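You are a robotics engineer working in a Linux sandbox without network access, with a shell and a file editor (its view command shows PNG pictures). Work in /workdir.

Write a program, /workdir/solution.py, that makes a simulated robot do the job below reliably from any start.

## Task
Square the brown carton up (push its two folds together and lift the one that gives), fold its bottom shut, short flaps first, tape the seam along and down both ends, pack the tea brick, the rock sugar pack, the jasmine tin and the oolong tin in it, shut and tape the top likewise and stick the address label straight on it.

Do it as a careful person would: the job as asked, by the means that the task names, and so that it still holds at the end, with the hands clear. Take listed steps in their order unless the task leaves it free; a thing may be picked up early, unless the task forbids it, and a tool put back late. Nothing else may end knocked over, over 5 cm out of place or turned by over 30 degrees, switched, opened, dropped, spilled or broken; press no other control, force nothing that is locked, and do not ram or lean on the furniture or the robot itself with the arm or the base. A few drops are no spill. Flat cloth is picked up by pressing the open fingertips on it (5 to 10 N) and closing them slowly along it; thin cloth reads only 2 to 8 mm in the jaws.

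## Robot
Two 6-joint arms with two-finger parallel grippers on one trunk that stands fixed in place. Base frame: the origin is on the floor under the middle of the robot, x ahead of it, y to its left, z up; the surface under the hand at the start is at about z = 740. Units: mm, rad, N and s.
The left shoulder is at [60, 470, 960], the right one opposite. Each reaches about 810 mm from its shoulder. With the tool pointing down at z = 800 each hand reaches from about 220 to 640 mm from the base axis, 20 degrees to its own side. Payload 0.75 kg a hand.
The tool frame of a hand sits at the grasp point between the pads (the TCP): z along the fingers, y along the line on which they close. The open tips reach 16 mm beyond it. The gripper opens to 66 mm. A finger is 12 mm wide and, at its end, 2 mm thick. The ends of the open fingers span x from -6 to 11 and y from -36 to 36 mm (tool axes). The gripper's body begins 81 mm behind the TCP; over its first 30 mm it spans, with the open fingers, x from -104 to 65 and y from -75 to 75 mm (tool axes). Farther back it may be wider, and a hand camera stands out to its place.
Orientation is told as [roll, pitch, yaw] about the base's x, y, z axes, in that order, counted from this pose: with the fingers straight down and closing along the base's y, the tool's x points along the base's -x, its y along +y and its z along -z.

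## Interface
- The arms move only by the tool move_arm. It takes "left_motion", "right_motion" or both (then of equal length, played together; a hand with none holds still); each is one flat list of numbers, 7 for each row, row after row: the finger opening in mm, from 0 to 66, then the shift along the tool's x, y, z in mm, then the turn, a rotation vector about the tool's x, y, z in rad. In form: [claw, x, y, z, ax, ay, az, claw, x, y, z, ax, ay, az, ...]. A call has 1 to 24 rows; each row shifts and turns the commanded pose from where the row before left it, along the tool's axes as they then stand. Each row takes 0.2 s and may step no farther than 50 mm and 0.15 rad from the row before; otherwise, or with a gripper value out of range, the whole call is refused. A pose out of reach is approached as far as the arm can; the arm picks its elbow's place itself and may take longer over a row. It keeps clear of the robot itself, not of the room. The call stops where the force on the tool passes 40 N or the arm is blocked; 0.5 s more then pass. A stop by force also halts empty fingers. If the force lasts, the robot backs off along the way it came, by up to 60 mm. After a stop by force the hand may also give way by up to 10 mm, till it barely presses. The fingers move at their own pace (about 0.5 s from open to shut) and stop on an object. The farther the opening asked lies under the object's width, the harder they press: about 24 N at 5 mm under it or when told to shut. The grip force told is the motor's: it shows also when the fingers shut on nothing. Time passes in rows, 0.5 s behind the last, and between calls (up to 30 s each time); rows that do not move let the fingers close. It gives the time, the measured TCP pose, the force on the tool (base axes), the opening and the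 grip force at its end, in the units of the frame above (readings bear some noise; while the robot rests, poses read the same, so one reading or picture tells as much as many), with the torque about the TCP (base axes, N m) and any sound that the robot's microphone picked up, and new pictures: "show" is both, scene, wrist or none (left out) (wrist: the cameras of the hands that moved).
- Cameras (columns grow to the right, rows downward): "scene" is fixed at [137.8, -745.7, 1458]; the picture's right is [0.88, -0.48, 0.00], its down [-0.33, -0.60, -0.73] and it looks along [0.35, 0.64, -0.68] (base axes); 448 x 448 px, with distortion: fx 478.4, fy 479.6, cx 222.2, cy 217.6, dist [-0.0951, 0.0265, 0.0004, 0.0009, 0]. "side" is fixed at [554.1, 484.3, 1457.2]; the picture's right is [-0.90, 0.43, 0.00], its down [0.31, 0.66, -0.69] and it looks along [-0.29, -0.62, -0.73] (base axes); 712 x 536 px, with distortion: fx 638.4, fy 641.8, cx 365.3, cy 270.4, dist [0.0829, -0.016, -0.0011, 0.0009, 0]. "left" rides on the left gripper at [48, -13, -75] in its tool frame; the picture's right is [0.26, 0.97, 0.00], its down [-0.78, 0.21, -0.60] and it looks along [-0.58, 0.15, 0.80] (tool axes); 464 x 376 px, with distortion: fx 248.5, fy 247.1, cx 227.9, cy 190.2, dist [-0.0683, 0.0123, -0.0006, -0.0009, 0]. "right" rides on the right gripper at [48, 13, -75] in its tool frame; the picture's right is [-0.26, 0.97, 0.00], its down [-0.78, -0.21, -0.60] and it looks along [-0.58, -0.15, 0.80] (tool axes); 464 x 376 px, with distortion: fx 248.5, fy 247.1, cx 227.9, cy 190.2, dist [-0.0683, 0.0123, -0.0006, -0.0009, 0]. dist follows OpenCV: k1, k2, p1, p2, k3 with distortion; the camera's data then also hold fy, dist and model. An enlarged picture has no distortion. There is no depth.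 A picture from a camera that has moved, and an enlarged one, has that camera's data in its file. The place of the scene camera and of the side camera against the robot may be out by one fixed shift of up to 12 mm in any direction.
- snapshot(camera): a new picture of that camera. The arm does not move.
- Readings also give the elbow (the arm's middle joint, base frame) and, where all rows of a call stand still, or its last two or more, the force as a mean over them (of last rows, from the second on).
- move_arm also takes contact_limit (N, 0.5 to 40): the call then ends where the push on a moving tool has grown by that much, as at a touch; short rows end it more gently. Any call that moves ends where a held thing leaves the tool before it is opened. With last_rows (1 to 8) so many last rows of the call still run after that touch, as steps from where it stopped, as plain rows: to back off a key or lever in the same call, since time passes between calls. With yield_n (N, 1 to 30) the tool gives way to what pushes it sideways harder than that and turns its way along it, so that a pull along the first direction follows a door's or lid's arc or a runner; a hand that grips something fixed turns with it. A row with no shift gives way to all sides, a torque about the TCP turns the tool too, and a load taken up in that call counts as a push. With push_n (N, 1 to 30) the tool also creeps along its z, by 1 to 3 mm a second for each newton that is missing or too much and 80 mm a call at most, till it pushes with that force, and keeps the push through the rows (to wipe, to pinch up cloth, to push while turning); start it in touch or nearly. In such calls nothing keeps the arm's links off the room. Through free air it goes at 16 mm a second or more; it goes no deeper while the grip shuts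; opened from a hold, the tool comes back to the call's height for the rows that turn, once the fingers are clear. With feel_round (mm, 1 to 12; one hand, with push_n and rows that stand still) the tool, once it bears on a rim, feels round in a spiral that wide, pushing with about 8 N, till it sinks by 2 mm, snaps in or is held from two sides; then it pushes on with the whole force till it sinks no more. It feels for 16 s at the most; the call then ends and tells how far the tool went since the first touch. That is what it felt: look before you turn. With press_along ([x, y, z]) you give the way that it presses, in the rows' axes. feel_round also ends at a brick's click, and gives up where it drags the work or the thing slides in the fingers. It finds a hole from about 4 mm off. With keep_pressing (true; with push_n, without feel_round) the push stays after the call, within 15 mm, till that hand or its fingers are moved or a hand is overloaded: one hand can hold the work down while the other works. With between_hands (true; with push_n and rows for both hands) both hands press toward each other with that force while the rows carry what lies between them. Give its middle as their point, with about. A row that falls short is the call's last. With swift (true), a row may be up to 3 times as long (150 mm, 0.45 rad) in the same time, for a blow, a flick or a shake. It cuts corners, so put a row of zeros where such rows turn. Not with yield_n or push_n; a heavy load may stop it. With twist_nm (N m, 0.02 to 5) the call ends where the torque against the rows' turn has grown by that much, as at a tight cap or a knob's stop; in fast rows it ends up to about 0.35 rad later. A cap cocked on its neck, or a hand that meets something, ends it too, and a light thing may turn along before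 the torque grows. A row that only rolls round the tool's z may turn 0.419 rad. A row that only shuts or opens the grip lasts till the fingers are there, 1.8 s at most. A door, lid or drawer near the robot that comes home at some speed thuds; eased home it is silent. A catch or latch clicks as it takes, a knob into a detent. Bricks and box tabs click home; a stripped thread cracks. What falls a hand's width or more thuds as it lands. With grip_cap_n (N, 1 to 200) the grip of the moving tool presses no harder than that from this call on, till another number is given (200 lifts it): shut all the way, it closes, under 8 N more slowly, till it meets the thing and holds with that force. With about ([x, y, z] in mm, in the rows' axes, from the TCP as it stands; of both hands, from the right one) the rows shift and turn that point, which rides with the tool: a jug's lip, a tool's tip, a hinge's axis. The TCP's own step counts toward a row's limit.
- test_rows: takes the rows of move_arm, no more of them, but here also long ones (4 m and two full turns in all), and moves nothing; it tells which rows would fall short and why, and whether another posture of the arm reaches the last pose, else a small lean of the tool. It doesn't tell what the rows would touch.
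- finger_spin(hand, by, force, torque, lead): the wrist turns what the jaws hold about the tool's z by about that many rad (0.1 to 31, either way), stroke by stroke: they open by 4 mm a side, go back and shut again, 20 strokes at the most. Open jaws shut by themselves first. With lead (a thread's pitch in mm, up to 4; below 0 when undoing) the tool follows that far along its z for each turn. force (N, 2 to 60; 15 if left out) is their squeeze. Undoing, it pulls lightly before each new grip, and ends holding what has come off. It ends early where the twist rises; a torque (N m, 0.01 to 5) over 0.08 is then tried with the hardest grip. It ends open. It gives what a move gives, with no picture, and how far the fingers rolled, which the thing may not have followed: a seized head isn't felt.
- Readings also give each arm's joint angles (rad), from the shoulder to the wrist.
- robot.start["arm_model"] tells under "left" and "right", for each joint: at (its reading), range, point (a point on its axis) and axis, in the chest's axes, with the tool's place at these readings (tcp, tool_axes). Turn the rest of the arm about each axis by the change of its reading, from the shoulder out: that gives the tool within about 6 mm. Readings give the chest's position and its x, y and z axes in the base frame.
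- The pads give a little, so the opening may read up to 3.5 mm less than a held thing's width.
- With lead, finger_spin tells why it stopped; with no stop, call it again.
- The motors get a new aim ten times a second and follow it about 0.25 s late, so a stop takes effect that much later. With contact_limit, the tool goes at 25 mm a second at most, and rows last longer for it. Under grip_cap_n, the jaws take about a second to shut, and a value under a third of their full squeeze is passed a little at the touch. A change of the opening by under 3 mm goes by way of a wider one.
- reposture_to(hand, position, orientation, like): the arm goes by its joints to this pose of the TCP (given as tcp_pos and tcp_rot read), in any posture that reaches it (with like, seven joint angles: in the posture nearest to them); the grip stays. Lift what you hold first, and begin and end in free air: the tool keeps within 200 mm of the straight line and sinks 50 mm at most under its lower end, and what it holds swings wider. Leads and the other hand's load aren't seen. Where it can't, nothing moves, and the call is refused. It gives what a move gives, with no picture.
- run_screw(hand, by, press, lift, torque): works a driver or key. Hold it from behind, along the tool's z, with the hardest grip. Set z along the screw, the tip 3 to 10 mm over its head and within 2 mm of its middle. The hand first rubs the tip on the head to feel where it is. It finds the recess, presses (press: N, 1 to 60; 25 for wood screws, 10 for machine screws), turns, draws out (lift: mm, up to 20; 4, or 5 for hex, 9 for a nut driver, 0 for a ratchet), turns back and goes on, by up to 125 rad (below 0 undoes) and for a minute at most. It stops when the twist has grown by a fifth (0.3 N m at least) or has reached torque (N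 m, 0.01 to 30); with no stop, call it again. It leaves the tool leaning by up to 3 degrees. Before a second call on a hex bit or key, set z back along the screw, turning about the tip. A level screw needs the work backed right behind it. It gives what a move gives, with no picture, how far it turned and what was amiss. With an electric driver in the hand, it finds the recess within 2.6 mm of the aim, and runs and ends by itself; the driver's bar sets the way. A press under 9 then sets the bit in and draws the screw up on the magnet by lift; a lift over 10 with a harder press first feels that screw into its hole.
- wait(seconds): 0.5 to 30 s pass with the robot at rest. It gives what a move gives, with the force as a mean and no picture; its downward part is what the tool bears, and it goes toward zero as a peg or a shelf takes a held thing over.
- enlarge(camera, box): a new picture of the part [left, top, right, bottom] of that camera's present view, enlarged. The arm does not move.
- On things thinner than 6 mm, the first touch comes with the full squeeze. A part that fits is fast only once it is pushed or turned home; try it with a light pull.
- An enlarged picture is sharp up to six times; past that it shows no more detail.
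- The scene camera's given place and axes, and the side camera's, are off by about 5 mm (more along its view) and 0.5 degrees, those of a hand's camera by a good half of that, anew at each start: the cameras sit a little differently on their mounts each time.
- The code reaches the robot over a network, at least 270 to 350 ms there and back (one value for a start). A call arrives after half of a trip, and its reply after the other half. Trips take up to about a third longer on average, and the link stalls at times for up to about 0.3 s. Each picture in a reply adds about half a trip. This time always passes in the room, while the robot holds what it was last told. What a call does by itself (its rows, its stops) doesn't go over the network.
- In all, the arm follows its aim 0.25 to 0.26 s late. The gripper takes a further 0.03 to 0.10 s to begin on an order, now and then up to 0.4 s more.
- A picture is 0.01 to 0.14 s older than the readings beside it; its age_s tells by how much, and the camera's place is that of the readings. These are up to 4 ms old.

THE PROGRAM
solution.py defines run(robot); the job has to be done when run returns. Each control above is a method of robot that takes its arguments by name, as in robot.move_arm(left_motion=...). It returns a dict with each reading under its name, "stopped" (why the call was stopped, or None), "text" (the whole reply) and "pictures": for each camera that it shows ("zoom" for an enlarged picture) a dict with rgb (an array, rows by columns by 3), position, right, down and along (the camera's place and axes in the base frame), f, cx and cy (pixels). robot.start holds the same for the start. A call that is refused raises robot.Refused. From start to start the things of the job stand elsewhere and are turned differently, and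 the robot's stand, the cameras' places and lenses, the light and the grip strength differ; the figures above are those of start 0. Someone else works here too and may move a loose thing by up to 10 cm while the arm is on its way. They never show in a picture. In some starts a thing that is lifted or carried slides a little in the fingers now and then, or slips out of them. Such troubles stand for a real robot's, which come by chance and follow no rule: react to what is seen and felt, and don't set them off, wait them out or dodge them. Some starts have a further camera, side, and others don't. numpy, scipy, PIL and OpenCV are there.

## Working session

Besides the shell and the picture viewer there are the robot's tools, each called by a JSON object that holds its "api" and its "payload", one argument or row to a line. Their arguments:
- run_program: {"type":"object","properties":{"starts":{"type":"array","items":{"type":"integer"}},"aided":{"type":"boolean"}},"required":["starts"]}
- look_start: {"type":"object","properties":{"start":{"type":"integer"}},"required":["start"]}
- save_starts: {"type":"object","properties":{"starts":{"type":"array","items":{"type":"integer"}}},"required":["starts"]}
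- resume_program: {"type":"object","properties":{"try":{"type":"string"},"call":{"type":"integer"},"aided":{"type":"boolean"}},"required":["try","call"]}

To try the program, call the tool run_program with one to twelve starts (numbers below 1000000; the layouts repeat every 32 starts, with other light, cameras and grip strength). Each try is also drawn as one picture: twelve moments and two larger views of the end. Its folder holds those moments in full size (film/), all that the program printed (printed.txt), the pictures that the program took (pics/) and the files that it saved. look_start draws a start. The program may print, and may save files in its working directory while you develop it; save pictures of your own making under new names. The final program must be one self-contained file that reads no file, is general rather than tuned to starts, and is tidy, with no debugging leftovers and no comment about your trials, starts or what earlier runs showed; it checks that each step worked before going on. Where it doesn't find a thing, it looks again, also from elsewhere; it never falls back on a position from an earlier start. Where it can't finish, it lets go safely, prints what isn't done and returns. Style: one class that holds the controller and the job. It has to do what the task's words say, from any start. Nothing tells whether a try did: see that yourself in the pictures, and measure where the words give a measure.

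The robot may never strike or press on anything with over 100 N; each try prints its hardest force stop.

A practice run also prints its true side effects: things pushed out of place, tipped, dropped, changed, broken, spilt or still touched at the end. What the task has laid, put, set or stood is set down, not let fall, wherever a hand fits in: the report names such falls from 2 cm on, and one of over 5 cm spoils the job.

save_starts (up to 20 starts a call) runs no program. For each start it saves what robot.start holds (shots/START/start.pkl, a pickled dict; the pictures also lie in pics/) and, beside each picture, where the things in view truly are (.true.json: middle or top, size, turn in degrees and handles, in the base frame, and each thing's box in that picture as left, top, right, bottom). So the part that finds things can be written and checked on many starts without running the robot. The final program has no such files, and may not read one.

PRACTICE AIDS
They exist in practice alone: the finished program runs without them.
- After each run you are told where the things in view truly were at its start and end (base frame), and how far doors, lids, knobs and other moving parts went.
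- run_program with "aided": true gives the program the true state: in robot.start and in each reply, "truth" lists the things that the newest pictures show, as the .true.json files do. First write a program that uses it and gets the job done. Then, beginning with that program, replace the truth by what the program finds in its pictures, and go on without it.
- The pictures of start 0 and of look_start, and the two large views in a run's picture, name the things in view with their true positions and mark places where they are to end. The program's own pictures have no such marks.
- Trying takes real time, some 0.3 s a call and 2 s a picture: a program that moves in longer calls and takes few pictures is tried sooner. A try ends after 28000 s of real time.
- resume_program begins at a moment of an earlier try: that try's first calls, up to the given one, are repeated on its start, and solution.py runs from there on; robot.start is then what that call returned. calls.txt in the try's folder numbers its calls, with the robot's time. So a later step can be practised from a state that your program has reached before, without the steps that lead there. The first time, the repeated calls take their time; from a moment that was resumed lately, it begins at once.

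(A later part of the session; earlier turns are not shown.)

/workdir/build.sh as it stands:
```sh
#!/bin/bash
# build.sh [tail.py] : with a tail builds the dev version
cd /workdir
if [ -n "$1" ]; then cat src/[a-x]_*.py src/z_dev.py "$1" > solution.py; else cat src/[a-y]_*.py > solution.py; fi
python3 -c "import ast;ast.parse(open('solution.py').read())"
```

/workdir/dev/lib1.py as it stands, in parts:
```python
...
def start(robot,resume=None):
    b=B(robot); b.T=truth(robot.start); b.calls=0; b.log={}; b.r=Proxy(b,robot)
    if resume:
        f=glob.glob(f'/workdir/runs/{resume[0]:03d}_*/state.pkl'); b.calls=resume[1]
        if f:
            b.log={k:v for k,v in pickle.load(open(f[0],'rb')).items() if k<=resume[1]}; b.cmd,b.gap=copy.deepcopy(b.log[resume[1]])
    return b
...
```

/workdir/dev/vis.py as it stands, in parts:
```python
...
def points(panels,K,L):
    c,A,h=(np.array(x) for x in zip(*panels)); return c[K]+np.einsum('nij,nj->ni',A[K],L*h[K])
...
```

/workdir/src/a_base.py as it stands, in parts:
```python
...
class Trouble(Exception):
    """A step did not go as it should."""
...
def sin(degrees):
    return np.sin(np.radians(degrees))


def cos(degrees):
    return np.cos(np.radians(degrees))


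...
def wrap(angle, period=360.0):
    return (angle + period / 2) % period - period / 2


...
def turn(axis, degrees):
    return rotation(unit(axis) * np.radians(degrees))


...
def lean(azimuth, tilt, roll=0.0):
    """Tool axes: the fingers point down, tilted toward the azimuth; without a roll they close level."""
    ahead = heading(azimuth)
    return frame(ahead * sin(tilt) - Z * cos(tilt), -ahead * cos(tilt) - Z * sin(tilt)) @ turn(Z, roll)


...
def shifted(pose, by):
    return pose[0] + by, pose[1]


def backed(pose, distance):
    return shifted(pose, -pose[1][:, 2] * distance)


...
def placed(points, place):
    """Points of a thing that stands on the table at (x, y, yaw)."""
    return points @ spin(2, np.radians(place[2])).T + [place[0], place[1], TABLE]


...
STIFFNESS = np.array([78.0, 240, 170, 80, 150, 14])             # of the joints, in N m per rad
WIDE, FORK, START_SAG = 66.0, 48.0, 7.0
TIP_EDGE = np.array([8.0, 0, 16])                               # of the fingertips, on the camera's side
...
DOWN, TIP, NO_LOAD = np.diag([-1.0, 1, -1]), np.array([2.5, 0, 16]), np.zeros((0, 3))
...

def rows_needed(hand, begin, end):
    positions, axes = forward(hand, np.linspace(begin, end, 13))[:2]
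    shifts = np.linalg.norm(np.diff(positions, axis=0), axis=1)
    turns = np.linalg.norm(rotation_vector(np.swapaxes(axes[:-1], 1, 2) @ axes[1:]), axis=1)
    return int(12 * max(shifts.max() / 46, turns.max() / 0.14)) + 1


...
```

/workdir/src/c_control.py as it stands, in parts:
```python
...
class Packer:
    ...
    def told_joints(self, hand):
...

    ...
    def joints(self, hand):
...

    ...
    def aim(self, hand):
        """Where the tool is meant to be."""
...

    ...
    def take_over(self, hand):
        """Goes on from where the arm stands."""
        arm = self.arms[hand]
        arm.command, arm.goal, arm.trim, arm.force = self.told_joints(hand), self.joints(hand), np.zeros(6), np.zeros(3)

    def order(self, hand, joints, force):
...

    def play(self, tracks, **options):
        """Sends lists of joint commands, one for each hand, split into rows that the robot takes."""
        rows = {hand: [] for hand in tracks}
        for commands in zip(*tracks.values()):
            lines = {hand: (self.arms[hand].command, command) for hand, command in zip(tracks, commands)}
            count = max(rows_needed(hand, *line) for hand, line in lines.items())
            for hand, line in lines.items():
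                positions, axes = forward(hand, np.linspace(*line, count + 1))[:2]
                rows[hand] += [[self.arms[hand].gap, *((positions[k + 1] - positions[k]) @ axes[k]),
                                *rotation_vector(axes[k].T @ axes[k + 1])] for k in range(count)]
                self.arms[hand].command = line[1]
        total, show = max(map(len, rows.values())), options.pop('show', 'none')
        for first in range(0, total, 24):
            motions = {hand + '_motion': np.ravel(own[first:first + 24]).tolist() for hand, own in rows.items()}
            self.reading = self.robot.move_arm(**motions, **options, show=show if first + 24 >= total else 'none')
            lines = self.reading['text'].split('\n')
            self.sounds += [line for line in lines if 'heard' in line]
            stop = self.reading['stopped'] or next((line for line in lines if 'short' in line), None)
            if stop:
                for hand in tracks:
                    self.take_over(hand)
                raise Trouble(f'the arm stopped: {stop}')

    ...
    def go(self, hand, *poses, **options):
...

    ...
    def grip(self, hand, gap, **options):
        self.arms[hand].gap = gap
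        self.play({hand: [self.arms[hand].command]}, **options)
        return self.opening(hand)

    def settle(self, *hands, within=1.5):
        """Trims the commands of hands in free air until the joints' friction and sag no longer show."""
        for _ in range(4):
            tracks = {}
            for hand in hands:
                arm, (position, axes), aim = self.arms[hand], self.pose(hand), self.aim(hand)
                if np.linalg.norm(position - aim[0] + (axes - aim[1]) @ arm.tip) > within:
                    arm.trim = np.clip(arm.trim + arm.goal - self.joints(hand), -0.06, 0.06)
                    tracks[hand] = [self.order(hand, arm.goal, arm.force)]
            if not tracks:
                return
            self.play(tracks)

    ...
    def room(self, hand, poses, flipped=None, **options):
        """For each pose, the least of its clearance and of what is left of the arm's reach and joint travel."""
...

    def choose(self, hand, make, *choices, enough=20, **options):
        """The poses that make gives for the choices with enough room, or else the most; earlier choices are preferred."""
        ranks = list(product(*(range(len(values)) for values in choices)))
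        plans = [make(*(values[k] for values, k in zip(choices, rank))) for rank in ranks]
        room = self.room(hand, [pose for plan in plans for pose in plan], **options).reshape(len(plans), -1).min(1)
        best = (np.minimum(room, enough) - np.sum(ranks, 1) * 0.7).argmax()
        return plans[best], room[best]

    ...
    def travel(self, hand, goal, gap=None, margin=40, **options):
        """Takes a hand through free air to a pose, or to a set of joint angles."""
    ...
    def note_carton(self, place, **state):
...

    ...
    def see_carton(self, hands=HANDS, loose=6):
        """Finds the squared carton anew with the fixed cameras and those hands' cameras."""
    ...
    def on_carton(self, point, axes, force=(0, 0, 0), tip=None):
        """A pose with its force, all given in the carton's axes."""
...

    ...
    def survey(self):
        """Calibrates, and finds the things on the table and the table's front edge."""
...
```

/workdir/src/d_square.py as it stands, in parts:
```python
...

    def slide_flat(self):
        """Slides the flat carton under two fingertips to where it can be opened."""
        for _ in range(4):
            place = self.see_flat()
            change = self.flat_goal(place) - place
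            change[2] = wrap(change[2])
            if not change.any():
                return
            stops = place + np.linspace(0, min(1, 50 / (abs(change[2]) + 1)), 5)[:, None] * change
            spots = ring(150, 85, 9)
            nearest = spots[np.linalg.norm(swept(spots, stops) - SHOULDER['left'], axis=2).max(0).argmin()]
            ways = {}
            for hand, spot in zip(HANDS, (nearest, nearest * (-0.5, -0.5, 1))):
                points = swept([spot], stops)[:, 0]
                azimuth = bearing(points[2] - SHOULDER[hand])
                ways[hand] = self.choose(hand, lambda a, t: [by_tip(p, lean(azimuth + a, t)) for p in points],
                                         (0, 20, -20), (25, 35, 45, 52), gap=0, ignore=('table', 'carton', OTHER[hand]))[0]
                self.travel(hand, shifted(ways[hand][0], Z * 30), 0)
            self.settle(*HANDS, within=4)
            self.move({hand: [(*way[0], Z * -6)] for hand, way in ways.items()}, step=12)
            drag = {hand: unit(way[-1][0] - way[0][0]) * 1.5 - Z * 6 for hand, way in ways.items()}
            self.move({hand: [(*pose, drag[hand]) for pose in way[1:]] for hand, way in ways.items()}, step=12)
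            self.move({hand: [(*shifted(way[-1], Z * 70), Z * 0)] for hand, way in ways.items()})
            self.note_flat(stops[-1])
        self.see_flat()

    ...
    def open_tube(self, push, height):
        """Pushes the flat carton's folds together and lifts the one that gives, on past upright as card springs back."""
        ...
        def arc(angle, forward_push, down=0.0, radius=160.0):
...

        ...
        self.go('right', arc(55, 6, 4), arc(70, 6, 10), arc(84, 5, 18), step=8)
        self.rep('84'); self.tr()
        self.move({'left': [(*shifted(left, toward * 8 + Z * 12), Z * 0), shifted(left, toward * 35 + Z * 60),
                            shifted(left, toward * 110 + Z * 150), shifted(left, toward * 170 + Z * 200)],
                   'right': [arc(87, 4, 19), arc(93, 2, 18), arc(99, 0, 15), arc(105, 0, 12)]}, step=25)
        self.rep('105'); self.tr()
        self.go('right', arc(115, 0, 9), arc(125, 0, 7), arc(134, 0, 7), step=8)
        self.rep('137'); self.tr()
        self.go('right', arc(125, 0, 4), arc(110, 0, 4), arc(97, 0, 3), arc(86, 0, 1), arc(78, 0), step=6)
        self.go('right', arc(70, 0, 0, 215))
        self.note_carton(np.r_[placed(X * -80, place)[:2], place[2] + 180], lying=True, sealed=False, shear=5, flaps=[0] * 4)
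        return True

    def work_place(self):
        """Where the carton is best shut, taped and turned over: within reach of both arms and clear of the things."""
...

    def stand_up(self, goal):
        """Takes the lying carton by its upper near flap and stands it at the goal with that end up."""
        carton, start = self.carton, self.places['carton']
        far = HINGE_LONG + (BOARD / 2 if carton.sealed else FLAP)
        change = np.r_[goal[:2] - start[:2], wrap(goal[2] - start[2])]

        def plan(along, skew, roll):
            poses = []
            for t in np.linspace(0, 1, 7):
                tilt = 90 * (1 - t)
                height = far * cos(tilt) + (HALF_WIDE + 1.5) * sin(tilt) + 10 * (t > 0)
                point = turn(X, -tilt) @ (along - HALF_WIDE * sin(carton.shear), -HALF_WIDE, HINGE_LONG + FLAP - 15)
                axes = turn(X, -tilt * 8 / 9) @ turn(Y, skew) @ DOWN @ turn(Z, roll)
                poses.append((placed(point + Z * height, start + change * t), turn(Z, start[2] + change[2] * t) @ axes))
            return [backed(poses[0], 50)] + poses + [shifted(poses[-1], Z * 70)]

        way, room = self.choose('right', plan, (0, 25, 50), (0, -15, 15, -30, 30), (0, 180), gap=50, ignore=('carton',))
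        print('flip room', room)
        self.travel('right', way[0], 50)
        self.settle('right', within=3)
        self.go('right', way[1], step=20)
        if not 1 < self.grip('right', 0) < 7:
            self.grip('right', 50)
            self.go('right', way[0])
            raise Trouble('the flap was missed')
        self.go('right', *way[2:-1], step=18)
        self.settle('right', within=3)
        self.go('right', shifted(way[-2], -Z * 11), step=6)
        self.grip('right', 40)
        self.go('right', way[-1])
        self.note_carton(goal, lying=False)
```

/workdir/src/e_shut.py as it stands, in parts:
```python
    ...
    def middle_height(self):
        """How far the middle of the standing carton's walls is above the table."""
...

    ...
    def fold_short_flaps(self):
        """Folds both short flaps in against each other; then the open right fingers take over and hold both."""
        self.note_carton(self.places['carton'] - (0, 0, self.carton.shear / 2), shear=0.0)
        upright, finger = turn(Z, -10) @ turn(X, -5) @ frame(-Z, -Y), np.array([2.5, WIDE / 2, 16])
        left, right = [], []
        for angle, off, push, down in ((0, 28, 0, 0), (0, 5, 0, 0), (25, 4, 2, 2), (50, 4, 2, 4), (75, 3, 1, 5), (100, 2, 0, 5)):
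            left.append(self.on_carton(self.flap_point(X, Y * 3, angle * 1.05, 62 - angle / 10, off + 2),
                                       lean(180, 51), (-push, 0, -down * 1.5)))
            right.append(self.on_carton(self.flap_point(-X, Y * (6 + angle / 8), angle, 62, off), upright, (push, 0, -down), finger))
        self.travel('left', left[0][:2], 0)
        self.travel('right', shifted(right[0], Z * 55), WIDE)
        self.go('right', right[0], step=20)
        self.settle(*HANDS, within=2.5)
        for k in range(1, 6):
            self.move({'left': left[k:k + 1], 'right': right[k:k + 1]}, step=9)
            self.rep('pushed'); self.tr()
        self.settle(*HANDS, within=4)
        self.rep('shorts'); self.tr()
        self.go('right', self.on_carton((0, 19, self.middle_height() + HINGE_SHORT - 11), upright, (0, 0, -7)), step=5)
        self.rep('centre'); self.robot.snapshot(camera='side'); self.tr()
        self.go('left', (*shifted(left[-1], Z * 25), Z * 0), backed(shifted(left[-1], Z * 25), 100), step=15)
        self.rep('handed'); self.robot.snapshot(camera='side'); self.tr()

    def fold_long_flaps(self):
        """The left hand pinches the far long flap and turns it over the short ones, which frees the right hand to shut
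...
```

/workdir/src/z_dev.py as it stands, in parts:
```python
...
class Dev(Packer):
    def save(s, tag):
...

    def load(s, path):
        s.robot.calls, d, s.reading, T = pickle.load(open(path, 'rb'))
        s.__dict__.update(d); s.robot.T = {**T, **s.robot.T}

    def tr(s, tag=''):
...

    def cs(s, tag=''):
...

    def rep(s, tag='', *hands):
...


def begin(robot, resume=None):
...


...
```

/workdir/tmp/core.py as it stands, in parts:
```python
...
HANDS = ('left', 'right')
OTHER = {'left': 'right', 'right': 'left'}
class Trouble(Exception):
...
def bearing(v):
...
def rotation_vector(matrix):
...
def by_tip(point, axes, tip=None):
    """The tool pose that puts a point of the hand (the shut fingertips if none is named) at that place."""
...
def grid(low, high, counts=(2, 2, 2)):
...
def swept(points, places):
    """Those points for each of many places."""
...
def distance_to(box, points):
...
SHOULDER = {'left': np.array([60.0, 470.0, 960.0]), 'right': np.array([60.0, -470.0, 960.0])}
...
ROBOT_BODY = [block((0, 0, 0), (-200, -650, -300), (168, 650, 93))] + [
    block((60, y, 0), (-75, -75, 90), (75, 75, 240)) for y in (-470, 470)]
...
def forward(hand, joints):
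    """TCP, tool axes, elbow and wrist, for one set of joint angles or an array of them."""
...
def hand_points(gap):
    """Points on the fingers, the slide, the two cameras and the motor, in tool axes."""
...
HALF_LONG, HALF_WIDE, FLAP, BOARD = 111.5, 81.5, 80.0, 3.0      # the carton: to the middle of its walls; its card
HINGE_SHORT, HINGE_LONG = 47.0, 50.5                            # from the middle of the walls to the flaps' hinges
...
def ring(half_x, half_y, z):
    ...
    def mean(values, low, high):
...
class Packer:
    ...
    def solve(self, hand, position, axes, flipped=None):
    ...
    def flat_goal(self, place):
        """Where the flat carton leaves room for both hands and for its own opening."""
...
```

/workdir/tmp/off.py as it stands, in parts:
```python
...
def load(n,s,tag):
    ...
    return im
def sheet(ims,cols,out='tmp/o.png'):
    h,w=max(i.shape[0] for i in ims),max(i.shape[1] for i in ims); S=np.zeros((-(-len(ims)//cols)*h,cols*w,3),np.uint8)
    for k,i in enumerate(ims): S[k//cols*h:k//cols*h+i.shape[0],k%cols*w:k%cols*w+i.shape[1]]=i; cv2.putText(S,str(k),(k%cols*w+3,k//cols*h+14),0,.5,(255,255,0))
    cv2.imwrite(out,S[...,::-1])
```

{"api": "run_program", "payload": {
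  "starts": [20,7]
}}

```text
start 20: the program ran to its end; ended at 285 s after 184 calls; force stops 0; side effects: none; picture: runs/069_start20/film.png
truly, at the start (base frame, mm): tea brick middle [459.0, 28.0, 753.0], turned 38.0 degrees; brown carton inside top [494.0, -162.0, 823.0], turned -119.0 degrees; rock sugar pack middle [338.0, 165.0, 758.0], turned -128.0 degrees; jasmine tin middle [342.0, -2.0, 760.0], turned -118.0 degrees; oolong tin middle [432.0, 221.0, 760.0], turned 81.0 degrees; address label middle [606.0, 90.0, 815.0], turned -127.0 degrees; brown carton back bottom flap middle [376.0, -279.0, 751.0], turned to 0.0 degrees (shut 90.0, open 0.0); brown carton front bottom flap middle [453.0, -140.0, 742.0], turned to 0.0 degrees (shut 90.0, open 0.0); brown carton left bottom flap middle [471.0, -115.0, 748.0], turned to 0.0 degrees (shut 90.0, open 0.0); brown carton right bottom flap middle [364.0, -308.0, 745.0], turned to -0.0 degrees (shut 90.0, open 0.0); brown carton back wall middle [456.0, -324.0, 751.0], turned to 178.0 degrees (shut 90.0, open 0.0); brown carton left wall middle [548.0, -157.0, 748.0], turned to 2.0 degrees (shut 90.0, open 0.0); brown carton right wall middle [441.0, -350.0, 745.0], turned to 2.0 degrees (shut 90.0, open 0.0); brown carton back top flap middle [535.0, -368.0, 751.0], turned to 0.0 degrees (shut 90.0, open 0.0); brown carton front top flap middle [613.0, -228.0, 742.0], turned to 0.0 degrees (shut 90.0, open 0.0); brown carton left top flap middle [624.0, -200.0, 748.0], turned to 0.0 degrees (shut 90.0, open 0.0)
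truly, at the end (base frame, mm): tea brick middle [459.0, 28.0, 753.0], turned 38.0 degrees; brown carton inside top [494.0, -162.0, 823.0], turned -119.0 degrees; rock sugar pack middle [338.0, 165.0, 758.0], turned -128.0 degrees; jasmine tin middle [342.0, -2.0, 760.0], turned -118.0 degrees; oolong tin middle [432.0, 221.0, 760.0], turned 81.0 degrees; address label middle [606.0, 90.0, 815.0], turned -127.0 degrees; brown carton right bottom flap middle [364.0, -308.0, 745.0], turned to -0.0 degrees (shut 90.0, open 0.0); brown carton back bottom flap middle [376.0, -279.0, 751.0], turned to 0.0 degrees (shut 90.0, open 0.0); brown carton right wall middle [441.0, -350.0, 745.0], turned to 2.0 degrees (shut 90.0, open 0.0); brown carton back wall middle [456.0, -324.0, 751.0], turned to 178.0 degrees (shut 90.0, open 0.0); brown carton right top flap middle [517.0, -392.0, 745.0], turned to -0.0 degrees (shut 90.0, open 0.0); brown carton back top flap middle [535.0, -368.0, 751.0], turned to 0.0 degrees (shut 90.0, open 0.0)
truly, parts that move: brown carton back bottom flap turns from 90 (shut) to 0 (open) degrees: 0 at the start, 0 to 0 on the way, 0 at the end; brown carton front bottom flap turns from 90 (shut) to 0 (open) degrees: 0 at the start, 0 to 0 on the way, 0 at the end; brown carton left bottom flap turns from 90 (shut) to 0 (open) degrees: 0 at the start, 0 to 0 on the way, 0 at the end; brown carton right bottom flap turns from 90 (shut) to 0 (open) degrees: -0 at the start, -0 to -0 on the way, -0 at the end; brown carton back wall turns from 90 (shut) to 0 (open) degrees: 178 at the start, 178 to 178 on the way, 178 at the end; brown carton left wall turns from 90 (shut) to 0 (open) degrees: 2 at the start, 2 to 2 on the way, 2 at the end; brown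 carton right wall turns from 90 (shut) to 0 (open) degrees: 2 at the start, 2 to 2 on the way, 2 at the end; brown carton back top flap turns from 90 (shut) to 0 (open) degrees: 0 at the start, 0 to 0 on the way, 0 at the end

start 7: the program ran to its end; ended at 298 s after 184 calls; force stops 0; side effects: none; picture: runs/069_start7/film.png
truly, at the start (base frame, mm): brown carton middle [420.0, -190.0, 742.0], turned -90.0 degrees; tea brick middle [449.0, 41.0, 753.0], turned 155.0 degrees; brown carton inside top [375.0, -190.0, 823.0], turned -90.0 degrees; rock sugar pack middle [527.0, 179.0, 758.0], turned -177.0 degrees; jasmine tin middle [410.0, 151.0, 760.0], turned 84.0 degrees; oolong tin middle [618.0, -65.0, 760.0], turned -180.0 degrees; address label middle [583.0, 60.0, 815.0], turned -90.0 degrees; brown carton front bottom flap middle [329.0, -190.0, 742.0], turned to 0.0 degrees (shut 90.0, open 0.0); brown carton left bottom flap middle [333.0, -160.0, 748.0], turned to 0.0 degrees (shut 90.0, open 0.0); brown carton back bottom flap middle [329.0, -350.0, 751.0], turned to 0.0 degrees (shut 90.0, open 0.0); brown carton left wall middle [420.0, -160.0, 748.0], turned to 2.0 degrees (shut 90.0, open 0.0); brown carton back wall middle [420.0, -350.0, 751.0], turned to 178.0 degrees (shut 90.0, open 0.0); brown carton right bottom flap middle [333.0, -380.0, 745.0], turned to -0.0 degrees (shut 90.0, open 0.0); brown carton right wall middle [420.0, -380.0, 745.0], turned to 2.0 degrees (shut 90.0, open 0.0); brown carton left top flap middle [507.0, -160.0, 748.0], turned to 0.0 degrees (shut 90.0, open 0.0); brown carton front top flap middle [511.0, -190.0, 742.0], turned to 0.0 degrees (shut 90.0, open 0.0)
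truly, at the end (base frame, mm): brown carton middle [420.0, -190.0, 742.0], turned -90.0 degrees; tea brick middle [449.0, 41.0, 753.0], turned 155.0 degrees; brown carton inside top [375.0, -190.0, 823.0], turned -90.0 degrees; rock sugar pack middle [527.0, 179.0, 758.0], turned -177.0 degrees; jasmine tin middle [410.0, 151.0, 760.0], turned 84.0 degrees; oolong tin middle [618.0, -65.0, 760.0], turned -180.0 degrees; address label middle [583.0, 60.0, 815.0], turned -90.0 degrees; brown carton back bottom flap middle [329.0, -350.0, 751.0], turned to 0.0 degrees (shut 90.0, open 0.0); brown carton right bottom flap middle [333.0, -380.0, 745.0], turned to -0.0 degrees (shut 90.0, open 0.0); brown carton back wall middle [420.0, -350.0, 751.0], turned to 178.0 degrees (shut 90.0, open 0.0); brown carton right wall middle [420.0, -380.0, 745.0], turned to 2.0 degrees (shut 90.0, open 0.0); brown carton front bottom flap middle [329.0, -190.0, 742.0], turned to 0.0 degrees (shut 90.0, open 0.0); brown carton back top flap middle [511.0, -350.0, 751.0], turned to 0.0 degrees (shut 90.0, open 0.0); brown carton right top flap middle [507.0, -380.0, 745.0], turned to -0.0 degrees (shut 90.0, open 0.0); red tape gun middle [449.0, -591.0, 769.0], turned 10.0 degrees; brown carton left bottom flap middle [333.0, -160.0, 748.0], turned to 0.0 degrees (shut 90.0, open 0.0)
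truly, parts that move: brown carton front bottom flap turns from 90 (shut) to 0 (open) degrees: 0 at the start, 0 to 0 on the way, 0 at the end; brown carton left bottom flap turns from 90 (shut) to 0 (open) degrees: 0 at the start, 0 to 0 on the way, 0 at the end; brown carton back bottom flap turns from 90 (shut) to 0 (open) degrees: 0 at the start, 0 to 0 on the way, 0 at the end; brown carton left wall turns from 90 (shut) to 0 (open) degrees: 2 at the start, 2 to 2 on the way, 2 at the end; brown carton back wall turns from 90 (shut) to 0 (open) degrees: 178 at the start, 178 to 178 on the way, 178 at the end; brown carton right bottom flap turns from 90 (shut) to 0 (open) degrees: -0 at the start, -0 to -0 on the way, -0 at the end; brown carton right wall turns from 90 (shut) to 0 (open) degrees: 2 at the start, 2 to 2 on the way, 2 at the end; brown carton left top flap turns from 90 (shut) to 0 (open) degrees: 0 at the start, 0 to 0 on the way, 0 at the end
```

```bash
cd /workdir && cat runs/069_start*/printed.txt; cat > tmp/fr.py <<'E'
from off import *
import matplotlib; matplotlib.use('Agg'); import matplotlib.pyplot as plt
def levers(hand,q):
    J=q+np.vstack([np.zeros(6),np.eye(6)*1e-4]); p,a,e,w=forward(hand,J)
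    pts={'elbow':e,'wrist':w,'tcp':p,'x':a[:,:,0]*100}
    return {k:(v[1:,2]-v[0,2])*10 for k,v in pts.items()}   # m per rad
fig,ax=plt.subplots(4,6,figsize=(16,9))
for r,(s,hand) in enumerate(product((20,7),HANDS)):
    L=[l for l in pickle.load(open(f'runs/069_start{s}/fr.pkl','rb')) if l[0]==hand]
    C=np.array([l[2] for l in L]); Q=np.array([l[3] for l in L]); lag=np.degrees(Q-C)[1:]; dq=np.degrees(np.diff(Q,axis=0))
    lv=[levers(hand,q) for q in Q[1:]]; g=np.array([.3*l['elbow']+.7*l['wrist']+.5*l['tcp'] for l in lv])
    for k in range(6):
        ax[r,k].scatter(g[:,k] if k in(1,2,3,4) else np.clip(dq[:,k],-8,8),lag[:,k],c=np.where(abs(dq[:,k])<.15,'k',np.where(dq[:,k]>0,'r','b')),s=9); ax[r,k].set_title(f'{s} {hand} j{k}',fontsize=8); ax[r,k].grid()
plt.tight_layout(); plt.savefig('tmp/o.png',dpi=80)
E
python3 tmp/fr.py
```

```text
Traceback (most recent call last):
  File "/workdir/tmp/fr.py", line 2, in <module>
    import matplotlib; matplotlib.use('Agg'); import matplotlib.pyplot as plt
    ^^^^^^^^^^^^^^^^^
ModuleNotFoundError: No module named 'matplotlib'
```

View /workdir/tmp/o.png

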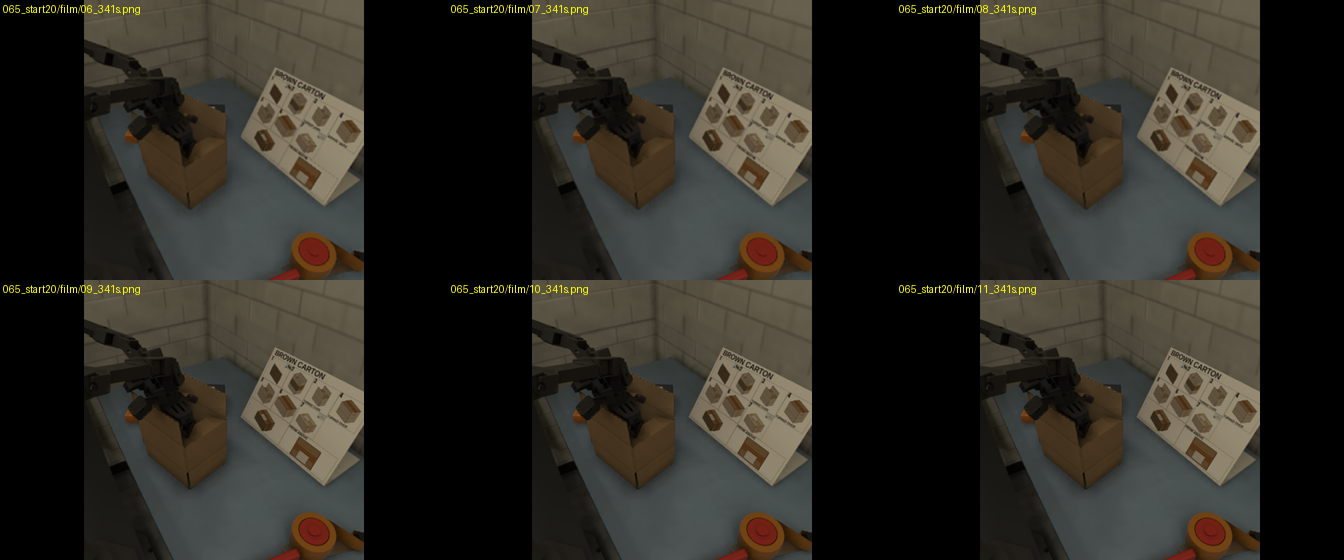

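```bash
cd /workdir && cat > tmp/fr.py <<'E'
from off import *
np.set_printoptions(precision=2)
def levers(hand,q):
    J=q+np.vstack([np.zeros(6),np.eye(6)*1e-4]); p,a,e,w=forward(hand,J)
    pts={'elbow':e,'wrist':w,'tcp':p}
    return {k:(v[1:,2]-v[0,2])*10 for k,v in pts.items()}   # m per rad
for r,(s,hand) in enumerate(product((20,7),HANDS)):
    L=[l for l in pickle.load(open(f'runs/069_start{s}/fr.pkl','rb')) if l[0]==hand]
    C=np.array([l[2] for l in L]); Q=np.array([l[3] for l in L]); lag=np.degrees(Q-C)[1:]; dq=np.degrees(np.diff(Q,axis=0))
    lv=[levers(hand,q) for q in Q[1:]]; g=np.array([.3*l['elbow']+.7*l['wrist']+.5*l['tcp'] for l in lv]); kind=np.array([l[1] for l in L])[1:]
    print(s,hand)
    for k in range(6):
        m=(abs(dq[:,k])>.3)&(kind==1); sg=np.sign(dq[m,k]); A=np.c_[sg,np.ones(m.sum())]
        c0=np.linalg.lstsq(A,lag[m,k],rcond=None)[0]; r0=(lag[m,k]-A@c0).std()
        A=np.c_[sg,sg*abs(g[m,k]),g[m,k],np.ones(m.sum())]; c=np.linalg.lstsq(A,lag[m,k],rcond=None)[0]
        t=kind==0
        print(' j',k,'n',m.sum(),'simple',c0,'%.2f'%r0,'| load',c,'%.2f'%(lag[m,k]-A@c).std(),'g %.2f..%.2f'%(g[:,k].min(),g[:,k].max()),'travel %.2f'%(lag[t,k]*np.sign(dq[t,k])).mean())
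E
python3 tmp/fr.py
```

```text
20 left
 j 0 n 69 simple [-0.24  0.04] 0.13 | load [-0.24  0.    0.    0.04] 0.13 g 0.00..0.00 travel -0.21
 j 1 n 59 simple [-0.73  1.07] 0.18 | load [-0.33 -0.71 -1.4   0.26] 0.16 g -0.70..-0.46 travel -0.79
 j 2 n 75 simple [-0.63  0.06] 0.26 | load [-0.1  -1.46 -2.37 -0.79] 0.25 g -0.41..-0.29 travel -0.47
 j 3 n 78 simple [-0.23  0.18] 0.45 | load [ -0.11  -5.65 -16.06  -0.02] 0.22 g -0.05..0.04 travel -0.44
 j 4 n 76 simple [-0.18  0.45] 0.27 | load [-0.12 -3.59  2.9   0.49] 0.26 g -0.05..0.00 travel 0.10
 j 5 n 74 simple [-0.43 -0.49] 0.40 | load [-0.43  0.    0.   -0.49] 0.40 g 0.00..0.00 travel -0.39
20 right
 j 0 n 77 simple [-0.29  0.08] 0.16 | load [-0.29  0.    0.    0.08] 0.16 g 0.00..0.00 travel -0.26
 j 1 n 66 simple [-0.66  1.06] 0.27 | load [-0.1  -1.13 -1.61  0.24] 0.15 g -0.67..-0.27 travel -0.21
 j 2 n 73 simple [-0.55 -0.01] 0.26 | load [-0.64  0.25 -0.97 -0.35] 0.26 g -0.40..-0.31 travel -0.43
 j 3 n 75 simple [-0.32 -0.02] 0.42 | load [-0.3   0.9  -9.59 -0.03] 0.35 g -0.05..0.04 travel -0.42
 j 4 n 78 simple [-0.14  0.27] 0.24 | load [-0.14 -0.14 -2.92  0.22] 0.24 g -0.05..0.03 travel -0.16
 j 5 n 78 simple [-0.37 -0.23] 0.42 | load [-0.37  0.    0.   -0.23] 0.42 g 0.00..0.00 travel -0.49
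7 left
 j 0 n 68 simple [-0.3   0.02] 0.13 | load [-0.3   0.    0.    0.02] 0.13 g 0.00..0.00 travel -0.21
 j 1 n 59 simple [-0.66  1.04] 0.20 | load [ 0.09 -1.31 -2.58 -0.45] 0.13 g -0.70..-0.46 travel -0.75
 j 2 n 74 simple [-0.49 -0.03] 0.23 | load [-0.19 -0.83  0.55  0.17] 0.22 g -0.41..-0.29 travel -0.25
 j 3 n 77 simple [-0.27  0.19] 0.36 | load [ -0.23  -1.36 -10.95   0.06] 0.25 g -0.05..0.04 travel -0.31
 j 4 n 76 simple [-0.21  0.36] 0.21 | load [-0.2   0.07 -2.48  0.32] 0.20 g -0.05..0.00 travel -0.01
 j 5 n 77 simple [-0.37 -0.3 ] 0.38 | load [-0.37  0.    0.   -0.3 ] 0.38 g 0.00..0.00 travel -0.42
7 right
 j 0 n 73 simple [-0.25  0.1 ] 0.18 | load [-0.25  0.    0.    0.1 ] 0.18 g 0.00..0.00 travel -0.38
 j 1 n 68 simple [-0.61  1.25] 0.27 | load [-0.12 -1.01 -1.59  0.45] 0.15 g -0.67..-0.27 travel -0.02
 j 2 n 75 simple [-0.5   0.13] 0.25 | load [-1.33  2.36  1.22  0.56] 0.25 g -0.40..-0.31 travel -0.50
 j 3 n 76 simple [-0.35 -0.01] 0.29 | load [-0.27 -3.11 -5.43 -0.03] 0.25 g -0.05..0.04 travel -0.37
 j 4 n 77 simple [-0.18  0.07] 0.27 | load [-0.16 -0.43 -4.47 -0.01] 0.25 g -0.05..0.03 travel -0.04
 j 5 n 77 simple [-0.49 -0.27] 0.35 | load [-0.49  0.    0.   -0.27] 0.35 g 0.00..0.00 travel -0.42
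```

```bash
cd /workdir && cat > tmp/fr2.py <<'E'
from off import *
np.set_printoptions(precision=2)
def jac(hand,q):
    J=q+np.vstack([np.zeros(6),np.eye(6)*1e-4]); p,a,e,w=forward(hand,J)
    g=(.3*e+.7*w+.5*p)[:,2]
    return np.hstack([(p[1:]-p[0])*1e4,rotation_vector(a[1:]@a[0].T)*1e4]).T,(g[1:]-g[0])*10,p[0]
D=[]
for r,(s,hand) in enumerate(product((20,7),HANDS)):
    L=[l for l in pickle.load(open(f'runs/069_start{s}/fr.pkl','rb')) if l[0]==hand]
    sense=np.zeros(6)
    for a,b in zip(L,L[1:]):
        dq=np.degrees(b[3]-a[3])
        if b[1]==1 and (abs(dq)>.2).all(): D.append((r,np.degrees(b[3]-b[2]),np.sign(dq),*jac(hand,b[3])))
print(len(D))
W=np.array([1/.13,1/.15,1/.2,1/.25,1/.2,1/.3])
def res(x,use=(1,1)):
    f0,f1,sg=x[:6],x[6:12],x[12:18]; dl=x[18:].reshape(4,6); out=[]
    for r,lag,s,J,g,p in D:
        w=np.radians(dl[r,3:]); t=dl[r,:3]+np.cross(w,p-[320,150*(1-2*(r%2)),1020])
        out.append(lag-(-s*(f0+f1*abs(g))-sg*g+np.degrees(np.linalg.solve(J,np.r_[t,w]))))
    return np.array(out)
R=least_squares(lambda x:np.r_[(res(x)*W).ravel(),x[6:18]*.3,x[18:]*.05],np.zeros(42),loss='soft_l1')
x=R.x; print('f0',x[:6],'\nf1',x[6:12],'\nsag',x[12:18],'\n',x[18:].reshape(4,6)); e=res(x); print(e.std(0))
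print('tcp mm',np.array([d[3][:3]@np.radians(k) for d,k in zip(D,e)]).std(0),'before',np.array([d[3][:3]@np.radians(d[1]) for d in D]).std(0),np.array([d[3][:3]@np.radians(d[1]) for d in D]).mean(0))
E
python3 tmp/fr2.py; python3 - <<'E'
import pickle,numpy as np
for s in (20,7,0,3,14):
    d=pickle.load(open(f'/workdir/shots/{s}/start.pkl','rb')); print(s,d['left_tcp_pos'],d['left_tcp_rot'],d['right_tcp_pos'],d['right_tcp_rot'])
E
```

```text
207
f0 [0.28 0.07 0.33 0.19 0.18 0.4 ] 
f1 [ 0.    1.1   0.66  3.24  0.28 -0.  ] 
sag [-0.    2.03  1.36  5.85  2.25  0.  ] 
 [[ 0.41 -0.56  2.91  0.02 -0.05 -0.37]
 [ 0.56  0.95  2.21  0.04 -0.17  0.27]
 [ 0.49 -0.95  3.3  -0.23 -0.16 -0.12]
 [ 0.44  1.14  0.19  0.   -0.06  0.27]]
[0.15 0.2  0.25 0.27 0.24 0.34]
tcp mm [0.97 0.97 1.45] before [2.14 2.66 4.69] [-1.46 -0.05 -9.23]
20 [332.3, 120.5, 1011.6] [0.019, 0.014, -0.005] [401.9, -200.7, 972.2] [-0.012, 0.014, 0.004]
7 [332.2, 122.0, 992.3] [0.016, 0.012, 0.0] [336.7, -246.9, 1025.3] [-0.012, 0.014, 0.005]
0 [271.3, 101.9, 1063.5] [0.019, 0.01, -0.003] [364.7, -201.9, 986.0] [-0.014, 0.016, 0.003]
3 [319.4, 152.5, 1061.5] [0.018, 0.014, -0.003] [335.9, -106.5, 990.2] [-0.017, 0.014, -0.005]
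14 [339.3, 98.2, 975.2] [0.017, 0.014, -0.003] [447.6, -287.8, 1003.9] [-0.011, 0.023, 0.004]
```

```bash
cd /workdir && python3 - <<'E'
p='src/a_base.py'; s=open(p).read()
s=s.replace("WIDE, FORK, START_SAG = 66.0, 48.0, 7.0","""FRICTION = np.radians([[0.28, 0.07, 0.33, 0.19, 0.18, 0.4], [0, 1.1, 0.66, 3.2, 0.3, 0]])   # as lag: plain, and by load
SAG = np.radians([0, 2.03, 1.36, 5.8, 2.2, 0])                  # by load
WIDE, START_SAG = 66.0, 9.5""")
s=s.replace('''def rows_needed(''','''def gravity_load(hand, joints):
    """A measure of the torque that each joint bears from the arm's own weight."""
    tcp, _, elbow, wrist = forward(hand, joints + np.vstack([np.zeros(6), np.eye(6) * 1e-4]))
    height = (0.5 * tcp + 0.7 * wrist + 0.3 * elbow)[:, 2]
    return (height[1:] - height[0]) * 10


def rows_needed(''')
open(p,'w').write(s)
p='src/c_control.py'; s=open(p).read()
s=s.replace("""        arm.command, arm.goal, arm.trim, arm.force = self.told_joints(hand), self.joints(hand), np.zeros(6), np.zeros(3)
""","""        arm.command = arm.ordered = self.told_joints(hand)
        arm.goal, arm.trim, arm.sense, arm.force = self.joints(hand), np.zeros(6), np.zeros(6), np.zeros(3)
""")
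s=s.replace('''    def play(self, tracks, **options):''','''    def allow_for_lag(self, hand, joints):
        """The command that brings the joints to those angles against their friction and the arm's weight."""
        arm, load = self.arms[hand], gravity_load(hand, joints)
        arm.sense, arm.ordered = np.clip(arm.sense + (joints - arm.ordered) / 0.003, -1, 1), joints
        return joints + arm.sense * (FRICTION[0] + FRICTION[1] * np.abs(load)) + SAG * load

    def play(self, tracks, **options):''')
s=s.replace("lines = {hand: (self.arms[hand].command, command) for hand, command in zip(tracks, commands)}","lines = {hand: (self.arms[hand].command, self.allow_for_lag(hand, q)) for hand, q in zip(tracks, commands)}")
s=s.replace("self.play({hand: [self.arms[hand].command]}, **options)","self.play({hand: [self.arms[hand].ordered]}, **options)")
s=s.replace("def settle(self, *hands, within=1.5):","def settle(self, *hands, within=2.0):")
s=s.replace("""                if np.linalg.norm(position - aim[0] + (axes - aim[1]) @ arm.tip) > within:
""","""                error = np.linalg.norm(position - aim[0] + (axes - aim[1]) @ arm.tip)
                if error > 22:
                    raise Trouble(f'the {hand} hand is held up')
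                if error > within:
""")
s=s.replace('"""Trims the commands of hands in free air until the joints\' friction and sag no longer show."""','"""Trims the commands of hands until they stand where they are meant to."""')
open(p,'w').write(s)

p='src/d_square.py'; s=open(p).read()
s=s.replace("""        self.go('right', arc(125, 0, 4), arc(110, 0, 4), arc(97, 0, 3), arc(86, 0, 1), arc(78, 0), step=6)
        self.go('right', arc(70, 0, 0, 215))
""","""        self.go('right', arc(125, 0, 4), arc(110, 0, 3), arc(98, 0, 2), arc(90, 0, 0, 166), step=6)
        self.go('right', arc(84, 0, 0, 180), arc(78, 0, 0, 215), step=10)
""")
a=s.index("    def stand_up(")
s=s[:a]+'''    def stand_up(self, goal):
        """Takes the carton by its far long flap, the upper one while it lies, and stands it square at the goal."""
        carton, start = self.carton, self.places['carton']
        far = self.middle_height()
        change = np.r_[goal[:2] - start[:2], wrap(goal[2] - start[2])]

        def plan(along, skew, roll):
            poses = []
            for t, lift in ((0, 0), (0.02, 8), (0.2, 14), (0.4, 12), (0.6, 10), (0.8, 10), (1, 10)):
                tilt, shear = 90 * (1 - t) * carton.lying, carton.shear * (1 - t)
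                height = far * cos(tilt) + (HALF_WIDE * cos(shear) + 1.5) * sin(tilt) + lift
                point = turn(X, -tilt) @ (along - HALF_WIDE * sin(shear), -HALF_WIDE * cos(shear), HINGE_LONG + FLAP - 15)
                axes = turn(X, -tilt * 8 / 9) @ turn(Y, skew) @ DOWN @ turn(Z, roll)
                poses.append((placed(point + Z * height, start + change * t), turn(Z, start[2] + change[2] * t) @ axes))
            return [backed(poses[0], 50)] + poses + [shifted(poses[-1], Z * 70)]

        way = self.choose('right', plan, (0, 25, 50), (0, -15, 15, -30, 30), (0, 180), gap=50, ignore=('carton',))[0]
        self.travel('right', way[0], 50)
        self.settle('right')
        self.go('right', way[1], step=20)
        if not 1 < self.grip('right', 0) < 7:
            self.grip('right', 50)
            self.go('right', way[0])
            raise Trouble('the flap was missed')
        self.go('right', *way[2:-1], step=18)
        self.settle('right', within=3)
        self.go('right', (*shifted(way[-2], -Z * 10), -Z * 2), step=6)
        self.note_carton(goal, lying=False, shear=0.0)
        self.rep('set'); self.tr()
        if not carton.sealed:
            push = [self.on_carton((HALF_LONG + off, 55, far + 25), lean(180, 50)) for off in (62, -12, 40)]
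            self.travel('left', push[0][:2], 0)
            self.go('left', push[1], step=8)
            self.rep('square'); self.tr()
            self.go('left', push[2], step=8)
            self.rep('back'); self.tr()
        self.grip('right', 40)
        self.go('right', (*way[-1], Z * 0))
'''
open(p,'w').write(s)
p='src/e_shut.py'; s=open(p).read()
s=s.replace("(-push, 0, -down * 1.5)","(-push, 0, -down)")
open(p,'w').write(s)
p='src/z_dev.py'; s=open(p).read()
s=s.replace("        s.__dict__.update(d); s.robot.T","""        for a in d['arms'].values():
            if not hasattr(a, 'sense'): a.sense, a.ordered = np.zeros(6), a.command
        s.__dict__.update(d); s.robot.T""")
open(p,'w').write(s)
E
cat > tmp/run.py <<'E'
@guarded
def run(robot):
    j=begin(robot)
    j.survey(); j.save('survey')
    j.slide_flat(); j.save('slid')
    j.open_tube(15,4); j.see_carton(); j.cs(); j.save('tube')
    g=j.work_place(); print(g)
    j.stand_up(g); j.see_carton(); j.cs(); j.save('stood')
    j.fold_short_flaps(); j.save('shorts')
    j.fold_long_flaps(); j.save('longs')
E
./build.sh tmp/run.py
```

```text
(no output)
```

{"api": "run_program", "payload": {
  "starts": [20],
  "aided": true
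}}

```text
start 20: the program ran to its end; ended at 140 s after 42 calls; force stops 0; side effects: parcel back is still touched; parcel left bottom is still touched; picture: runs/070_start20/film.png
truly, at the start (base frame, mm): tea brick middle [459.0, 28.0, 753.0], turned 38.0 degrees; brown carton inside top [494.0, -162.0, 823.0], turned -119.0 degrees; rock sugar pack middle [338.0, 165.0, 758.0], turned -128.0 degrees; jasmine tin middle [342.0, -2.0, 760.0], turned -118.0 degrees; oolong tin middle [432.0, 221.0, 760.0], turned 81.0 degrees; address label middle [606.0, 90.0, 815.0], turned -127.0 degrees; brown carton back bottom flap middle [376.0, -279.0, 751.0], turned to 0.0 degrees (shut 90.0, open 0.0); brown carton front bottom flap middle [453.0, -140.0, 742.0], turned to 0.0 degrees (shut 90.0, open 0.0); brown carton left bottom flap middle [471.0, -115.0, 748.0], turned to 0.0 degrees (shut 90.0, open 0.0); brown carton right bottom flap middle [364.0, -308.0, 745.0], turned to -0.0 degrees (shut 90.0, open 0.0); brown carton back wall middle [456.0, -324.0, 751.0], turned to 178.0 degrees (shut 90.0, open 0.0); brown carton left wall middle [548.0, -157.0, 748.0], turned to 2.0 degrees (shut 90.0, open 0.0); brown carton right wall middle [441.0, -350.0, 745.0], turned to 2.0 degrees (shut 90.0, open 0.0); brown carton back top flap middle [535.0, -368.0, 751.0], turned to 0.0 degrees (shut 90.0, open 0.0); brown carton front top flap middle [613.0, -228.0, 742.0], turned to 0.0 degrees (shut 90.0, open 0.0); brown carton left top flap middle [624.0, -200.0, 748.0], turned to 0.0 degrees (shut 90.0, open 0.0)
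truly, at the end (base frame, mm): brown carton middle [406.0, -212.0, 742.0], turned -85.0 degrees; tea brick middle [459.0, 28.0, 753.0], turned 38.0 degrees; brown carton inside top [361.0, -216.0, 823.0], turned -85.0 degrees; rock sugar pack middle [338.0, 165.0, 758.0], turned -128.0 degrees; jasmine tin middle [342.0, -2.0, 760.0], turned -118.0 degrees; oolong tin middle [432.0, 221.0, 760.0], turned 81.0 degrees; address label middle [606.0, 90.0, 815.0], turned -127.0 degrees; brown carton back wall middle [420.0, -371.0, 751.0], turned to 178.0 degrees (shut 90.0, open 0.0); brown carton left bottom flap middle [316.0, -190.0, 748.0], turned to 0.4 degrees (shut 90.0, open 0.0); brown carton right wall middle [423.0, -401.0, 744.0], turned to 2.0 degrees (shut 90.0, open 0.0); brown carton back top flap middle [511.0, -363.0, 751.0], turned to 0.0 degrees (shut 90.0, open 0.0); brown carton right top flap middle [510.0, -393.0, 745.0], turned to 0.0 degrees (shut 90.0, open 0.0); brown carton front bottom flap middle [315.0, -220.0, 742.0], turned to -0.0 degrees (shut 90.0, open 0.0); brown carton left wall middle [403.0, -182.0, 748.0], turned to 2.0 degrees (shut 90.0, open 0.0); brown carton back bottom flap middle [329.0, -379.0, 751.0], turned to 0.0 degrees (shut 90.0, open 0.0); brown carton right bottom flap middle [336.0, -409.0, 744.0], turned to -0.0 degrees (shut 90.0, open 0.0)
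truly, parts that move: brown carton back bottom flap turns from 90 (shut) to 0 (open) degrees: 0 at the start, 0 to 0 on the way, 0 at the end; brown carton front bottom flap turns from 90 (shut) to 0 (open) degrees: 0 at the start, -0.1 to 0 on the way, -0 at the end; brown carton left bottom flap turns from 90 (shut) to 0 (open) degrees: 0 at the start, 0 to 0.4 on the way, 0.4 at the end; brown carton right bottom flap turns from 90 (shut) to 0 (open) degrees: -0 at the start, -0 to -0 on the way, -0 at the end; brown carton back wall turns from 90 (shut) to 0 (open) degrees: 178 at the start, 178 to 178 on the way, 178 at the end; brown carton left wall turns from 90 (shut) to 0 (open) degrees: 2 at the start, 2 to 2 on the way, 2 at the end; brown carton right wall turns from 90 (shut) to 0 (open) degrees: 2 at the start, 2 to 2 on the way, 2 at the end; brown carton back top flap turns from 90 (shut) to 0 (open) degrees: 0 at the start, 0 to 0 on the way, 0 at the end
[survey call 32 t 112 cpu 12]
", line 1303, in run
    j.slide_flat(); j.save('slid')
    ~~~~~~~~~~~~^^
  File "solution.py", line 1047, in slide_flat
    self.move({hand: [(*pose, drag[hand]) for pose in way[1:]] for hand, way in ways.items()}, step=12)
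    ~~~~~~~~~^^^^^^^^^^^^^^^^^^^^^^^^^^^^^^^^^^^^^^^^^^^^^^^^^^^^^^^^^^^^^^^^^^^^^^^^^^^^^^^^^^^^^^^^^^
  File "solution.py", line 678, in move
    self.play(tracks, **options)
    ~~~~~~~~~^^^^^^^^^^^^^^^^^^^
  File "solution.py", line 651, in play
    raise Trouble(f'the arm stopped: {stop}')
<run_path>.Trouble: the arm stopped: left hand out of reach, approached as far as the arm can: row 20 (row 20: the arm would meet the robot's body; short by 10.0 mm and 0.0 rad)
```

```bash
cd /workdir && cat > tmp/t1.py <<'E'
from off import *
j=load(70,20,'survey')
place=j.places['carton']; change=j.flat_goal(place)-place; print(place,change, j.arms['left'].offset*57.3,j.arms['left'].shift,j.arms['right'].offset*57.3,j.arms['right'].shift)
stops = place + np.linspace(0, min(1, 50 / (abs(change[2]) + 1)), 5)[:, None] * change
spots = ring(150, 85, 9)
nearest = spots[np.linalg.norm(swept(spots, stops) - SHOULDER['left'], axis=2).max(0).argmin()]
hand='left'; points = swept([nearest], stops)[:, 0]; print(points)
azimuth = bearing(points[2] - SHOULDER[hand])
w,r=j.choose(hand, lambda a, t: [by_tip(p, lean(azimuth + a, t)) for p in points],(0, 20, -20), (25, 35, 45, 52), gap=0, ignore=('table', 'carton', OTHER[hand]))
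print(r)
for p in w:
    q,s=j.solve(hand,*p); t,a,e,wr=forward(hand,q-j.arms[hand].offset); print(np.degrees(q),s.round(),t,wr,e,a[:,2]*100)
    P=t+hand_points(0)@a.T; print('  ',distance_to(ROBOT_BODY[0],P).min())
E
python3 tmp/t1.py
```

```text
[ 490.4 -253.4 -119. ] [-110.4  -46.6   41. ] [-0.2 -0.4  0.2  1.7  0.8 -1.6] [ 3.3  4.3 -1.7] [ 0.9 -0.1  0.3 -3.3 -1.   0.1] [-7.4  2.4  0.2]
[[ 488.9  -81.   749. ]
 [ 430.6  -95.7  749. ]
 [ 373.4 -115.8  749. ]
 [ 318.1 -141.   749. ]
 [ 265.7 -171.   749. ]]
-4.075879100920049
[ 50.6  65.5  44.3  10.9  36.2 -18.1] 25.0 [484.3 -79.5 762.9] [426.6  20.5 925.9] [ 248.4  239.  1028.4] [ 28.9 -50.1 -81.6]
   214.58746339633922
[ 56.2  59.2  57.2   6.7  28.9 -10.5] 48.0 [425.6 -94.9 763.4] [368.3   6.  926. ] [ 219.9  229.4 1060.4] [ 28.6 -50.5 -81.4]
   155.94677838446853
[62.4 56.6 62.7 -0.7 25.7  1.1] 60.0 [ 367.8 -115.7  763.8] [311.  -14.  926.1] [ 190.7  217.9 1073.6] [ 28.4 -50.9 -81.2]
   98.31103795309093
[68.8 56.6 62.6 -9.  26.2 13.8] 60.0 [ 312.  -141.4  764.1] [255.6 -39.  926.1] [ 161.9  204.9 1073.5] [ 28.2 -51.2 -81.1]
   42.68484044786865
[ 74.9  59.3  57.1 -14.9  30.2  23.8] 48.0 [ 259.4 -171.5  764.3] [203.1 -68.7 926. ] [ 134.2  190.7 1060.1] [ 28.2 -51.5 -81. ]
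   -2.5676413878887843
```

```bash
cd /workdir && python3 - <<'E'
p='src/d_square.py'; s=open(p).read()
a=s.index("            stops = place + np.linspace"); b=s.index("            self.settle(*HANDS, within=4)")
s=s[:a]+'''            stops = place + np.linspace(0, min(1, 45 / (abs(change[2]) + 1)), 5)[:, None] * change
            tracks = np.swapaxes(swept(np.vstack([ring(150, 85, 9), ring(110, 40, 9)]), stops), 0, 1)
            tracks = tracks[np.linalg.norm(tracks - SHOULDER['left'], axis=2).max(1).argsort()]
            ways = {'left': self.pressing_way('left', tracks[:8])}
            opposite = 1.5 * placed(np.zeros(3), place) - 0.5 * ways['left'][0][0]
            ways['right'] = self.pressing_way('right', tracks[np.linalg.norm(tracks[:, 0] - opposite, axis=1).argsort()[:3]])
            for hand, way in ways.items():
                self.travel(hand, shifted(way[0], Z * 30), 0)
'''+s[b:]
s=s.replace("    def slide_flat(self):",'''    def pressing_way(self, hand, tracks):
        """Poses in which the shut fingertips follow one of those lists of points."""
        def plan(points, swing, tilt):
            return [by_tip(point, lean(bearing(points[2] - SHOULDER[hand]) + swing, tilt)) for point in points]

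        return self.choose(hand, plan, tracks, (0, 20, -20), (25, 35, 45, 52), gap=0, ignore=('table', 'carton', OTHER[hand]))

    def slide_flat(self):''')
s=s.replace("gap=50, ignore=('carton',))[0]","gap=50, ignore=('carton',))")
open(p,'w').write(s)
p='src/c_control.py'; s=open(p).read()
s=s.replace("        return plans[best], room[best]","""        self.left_room = room[best]
        if room[best] < least:
            raise Trouble(f'the {hand} hand has no room')
        return plans[best]""").replace("*choices, enough=20, **options","*choices, enough=20, least=0, **options")
open(p,'w').write(s)
E
sed -i "s/j=begin(robot)/j=begin(robot,(70,20,'survey'))/; /j.survey()/d" tmp/run.py; ./build.sh tmp/run.py
```

```text
(no output)
```

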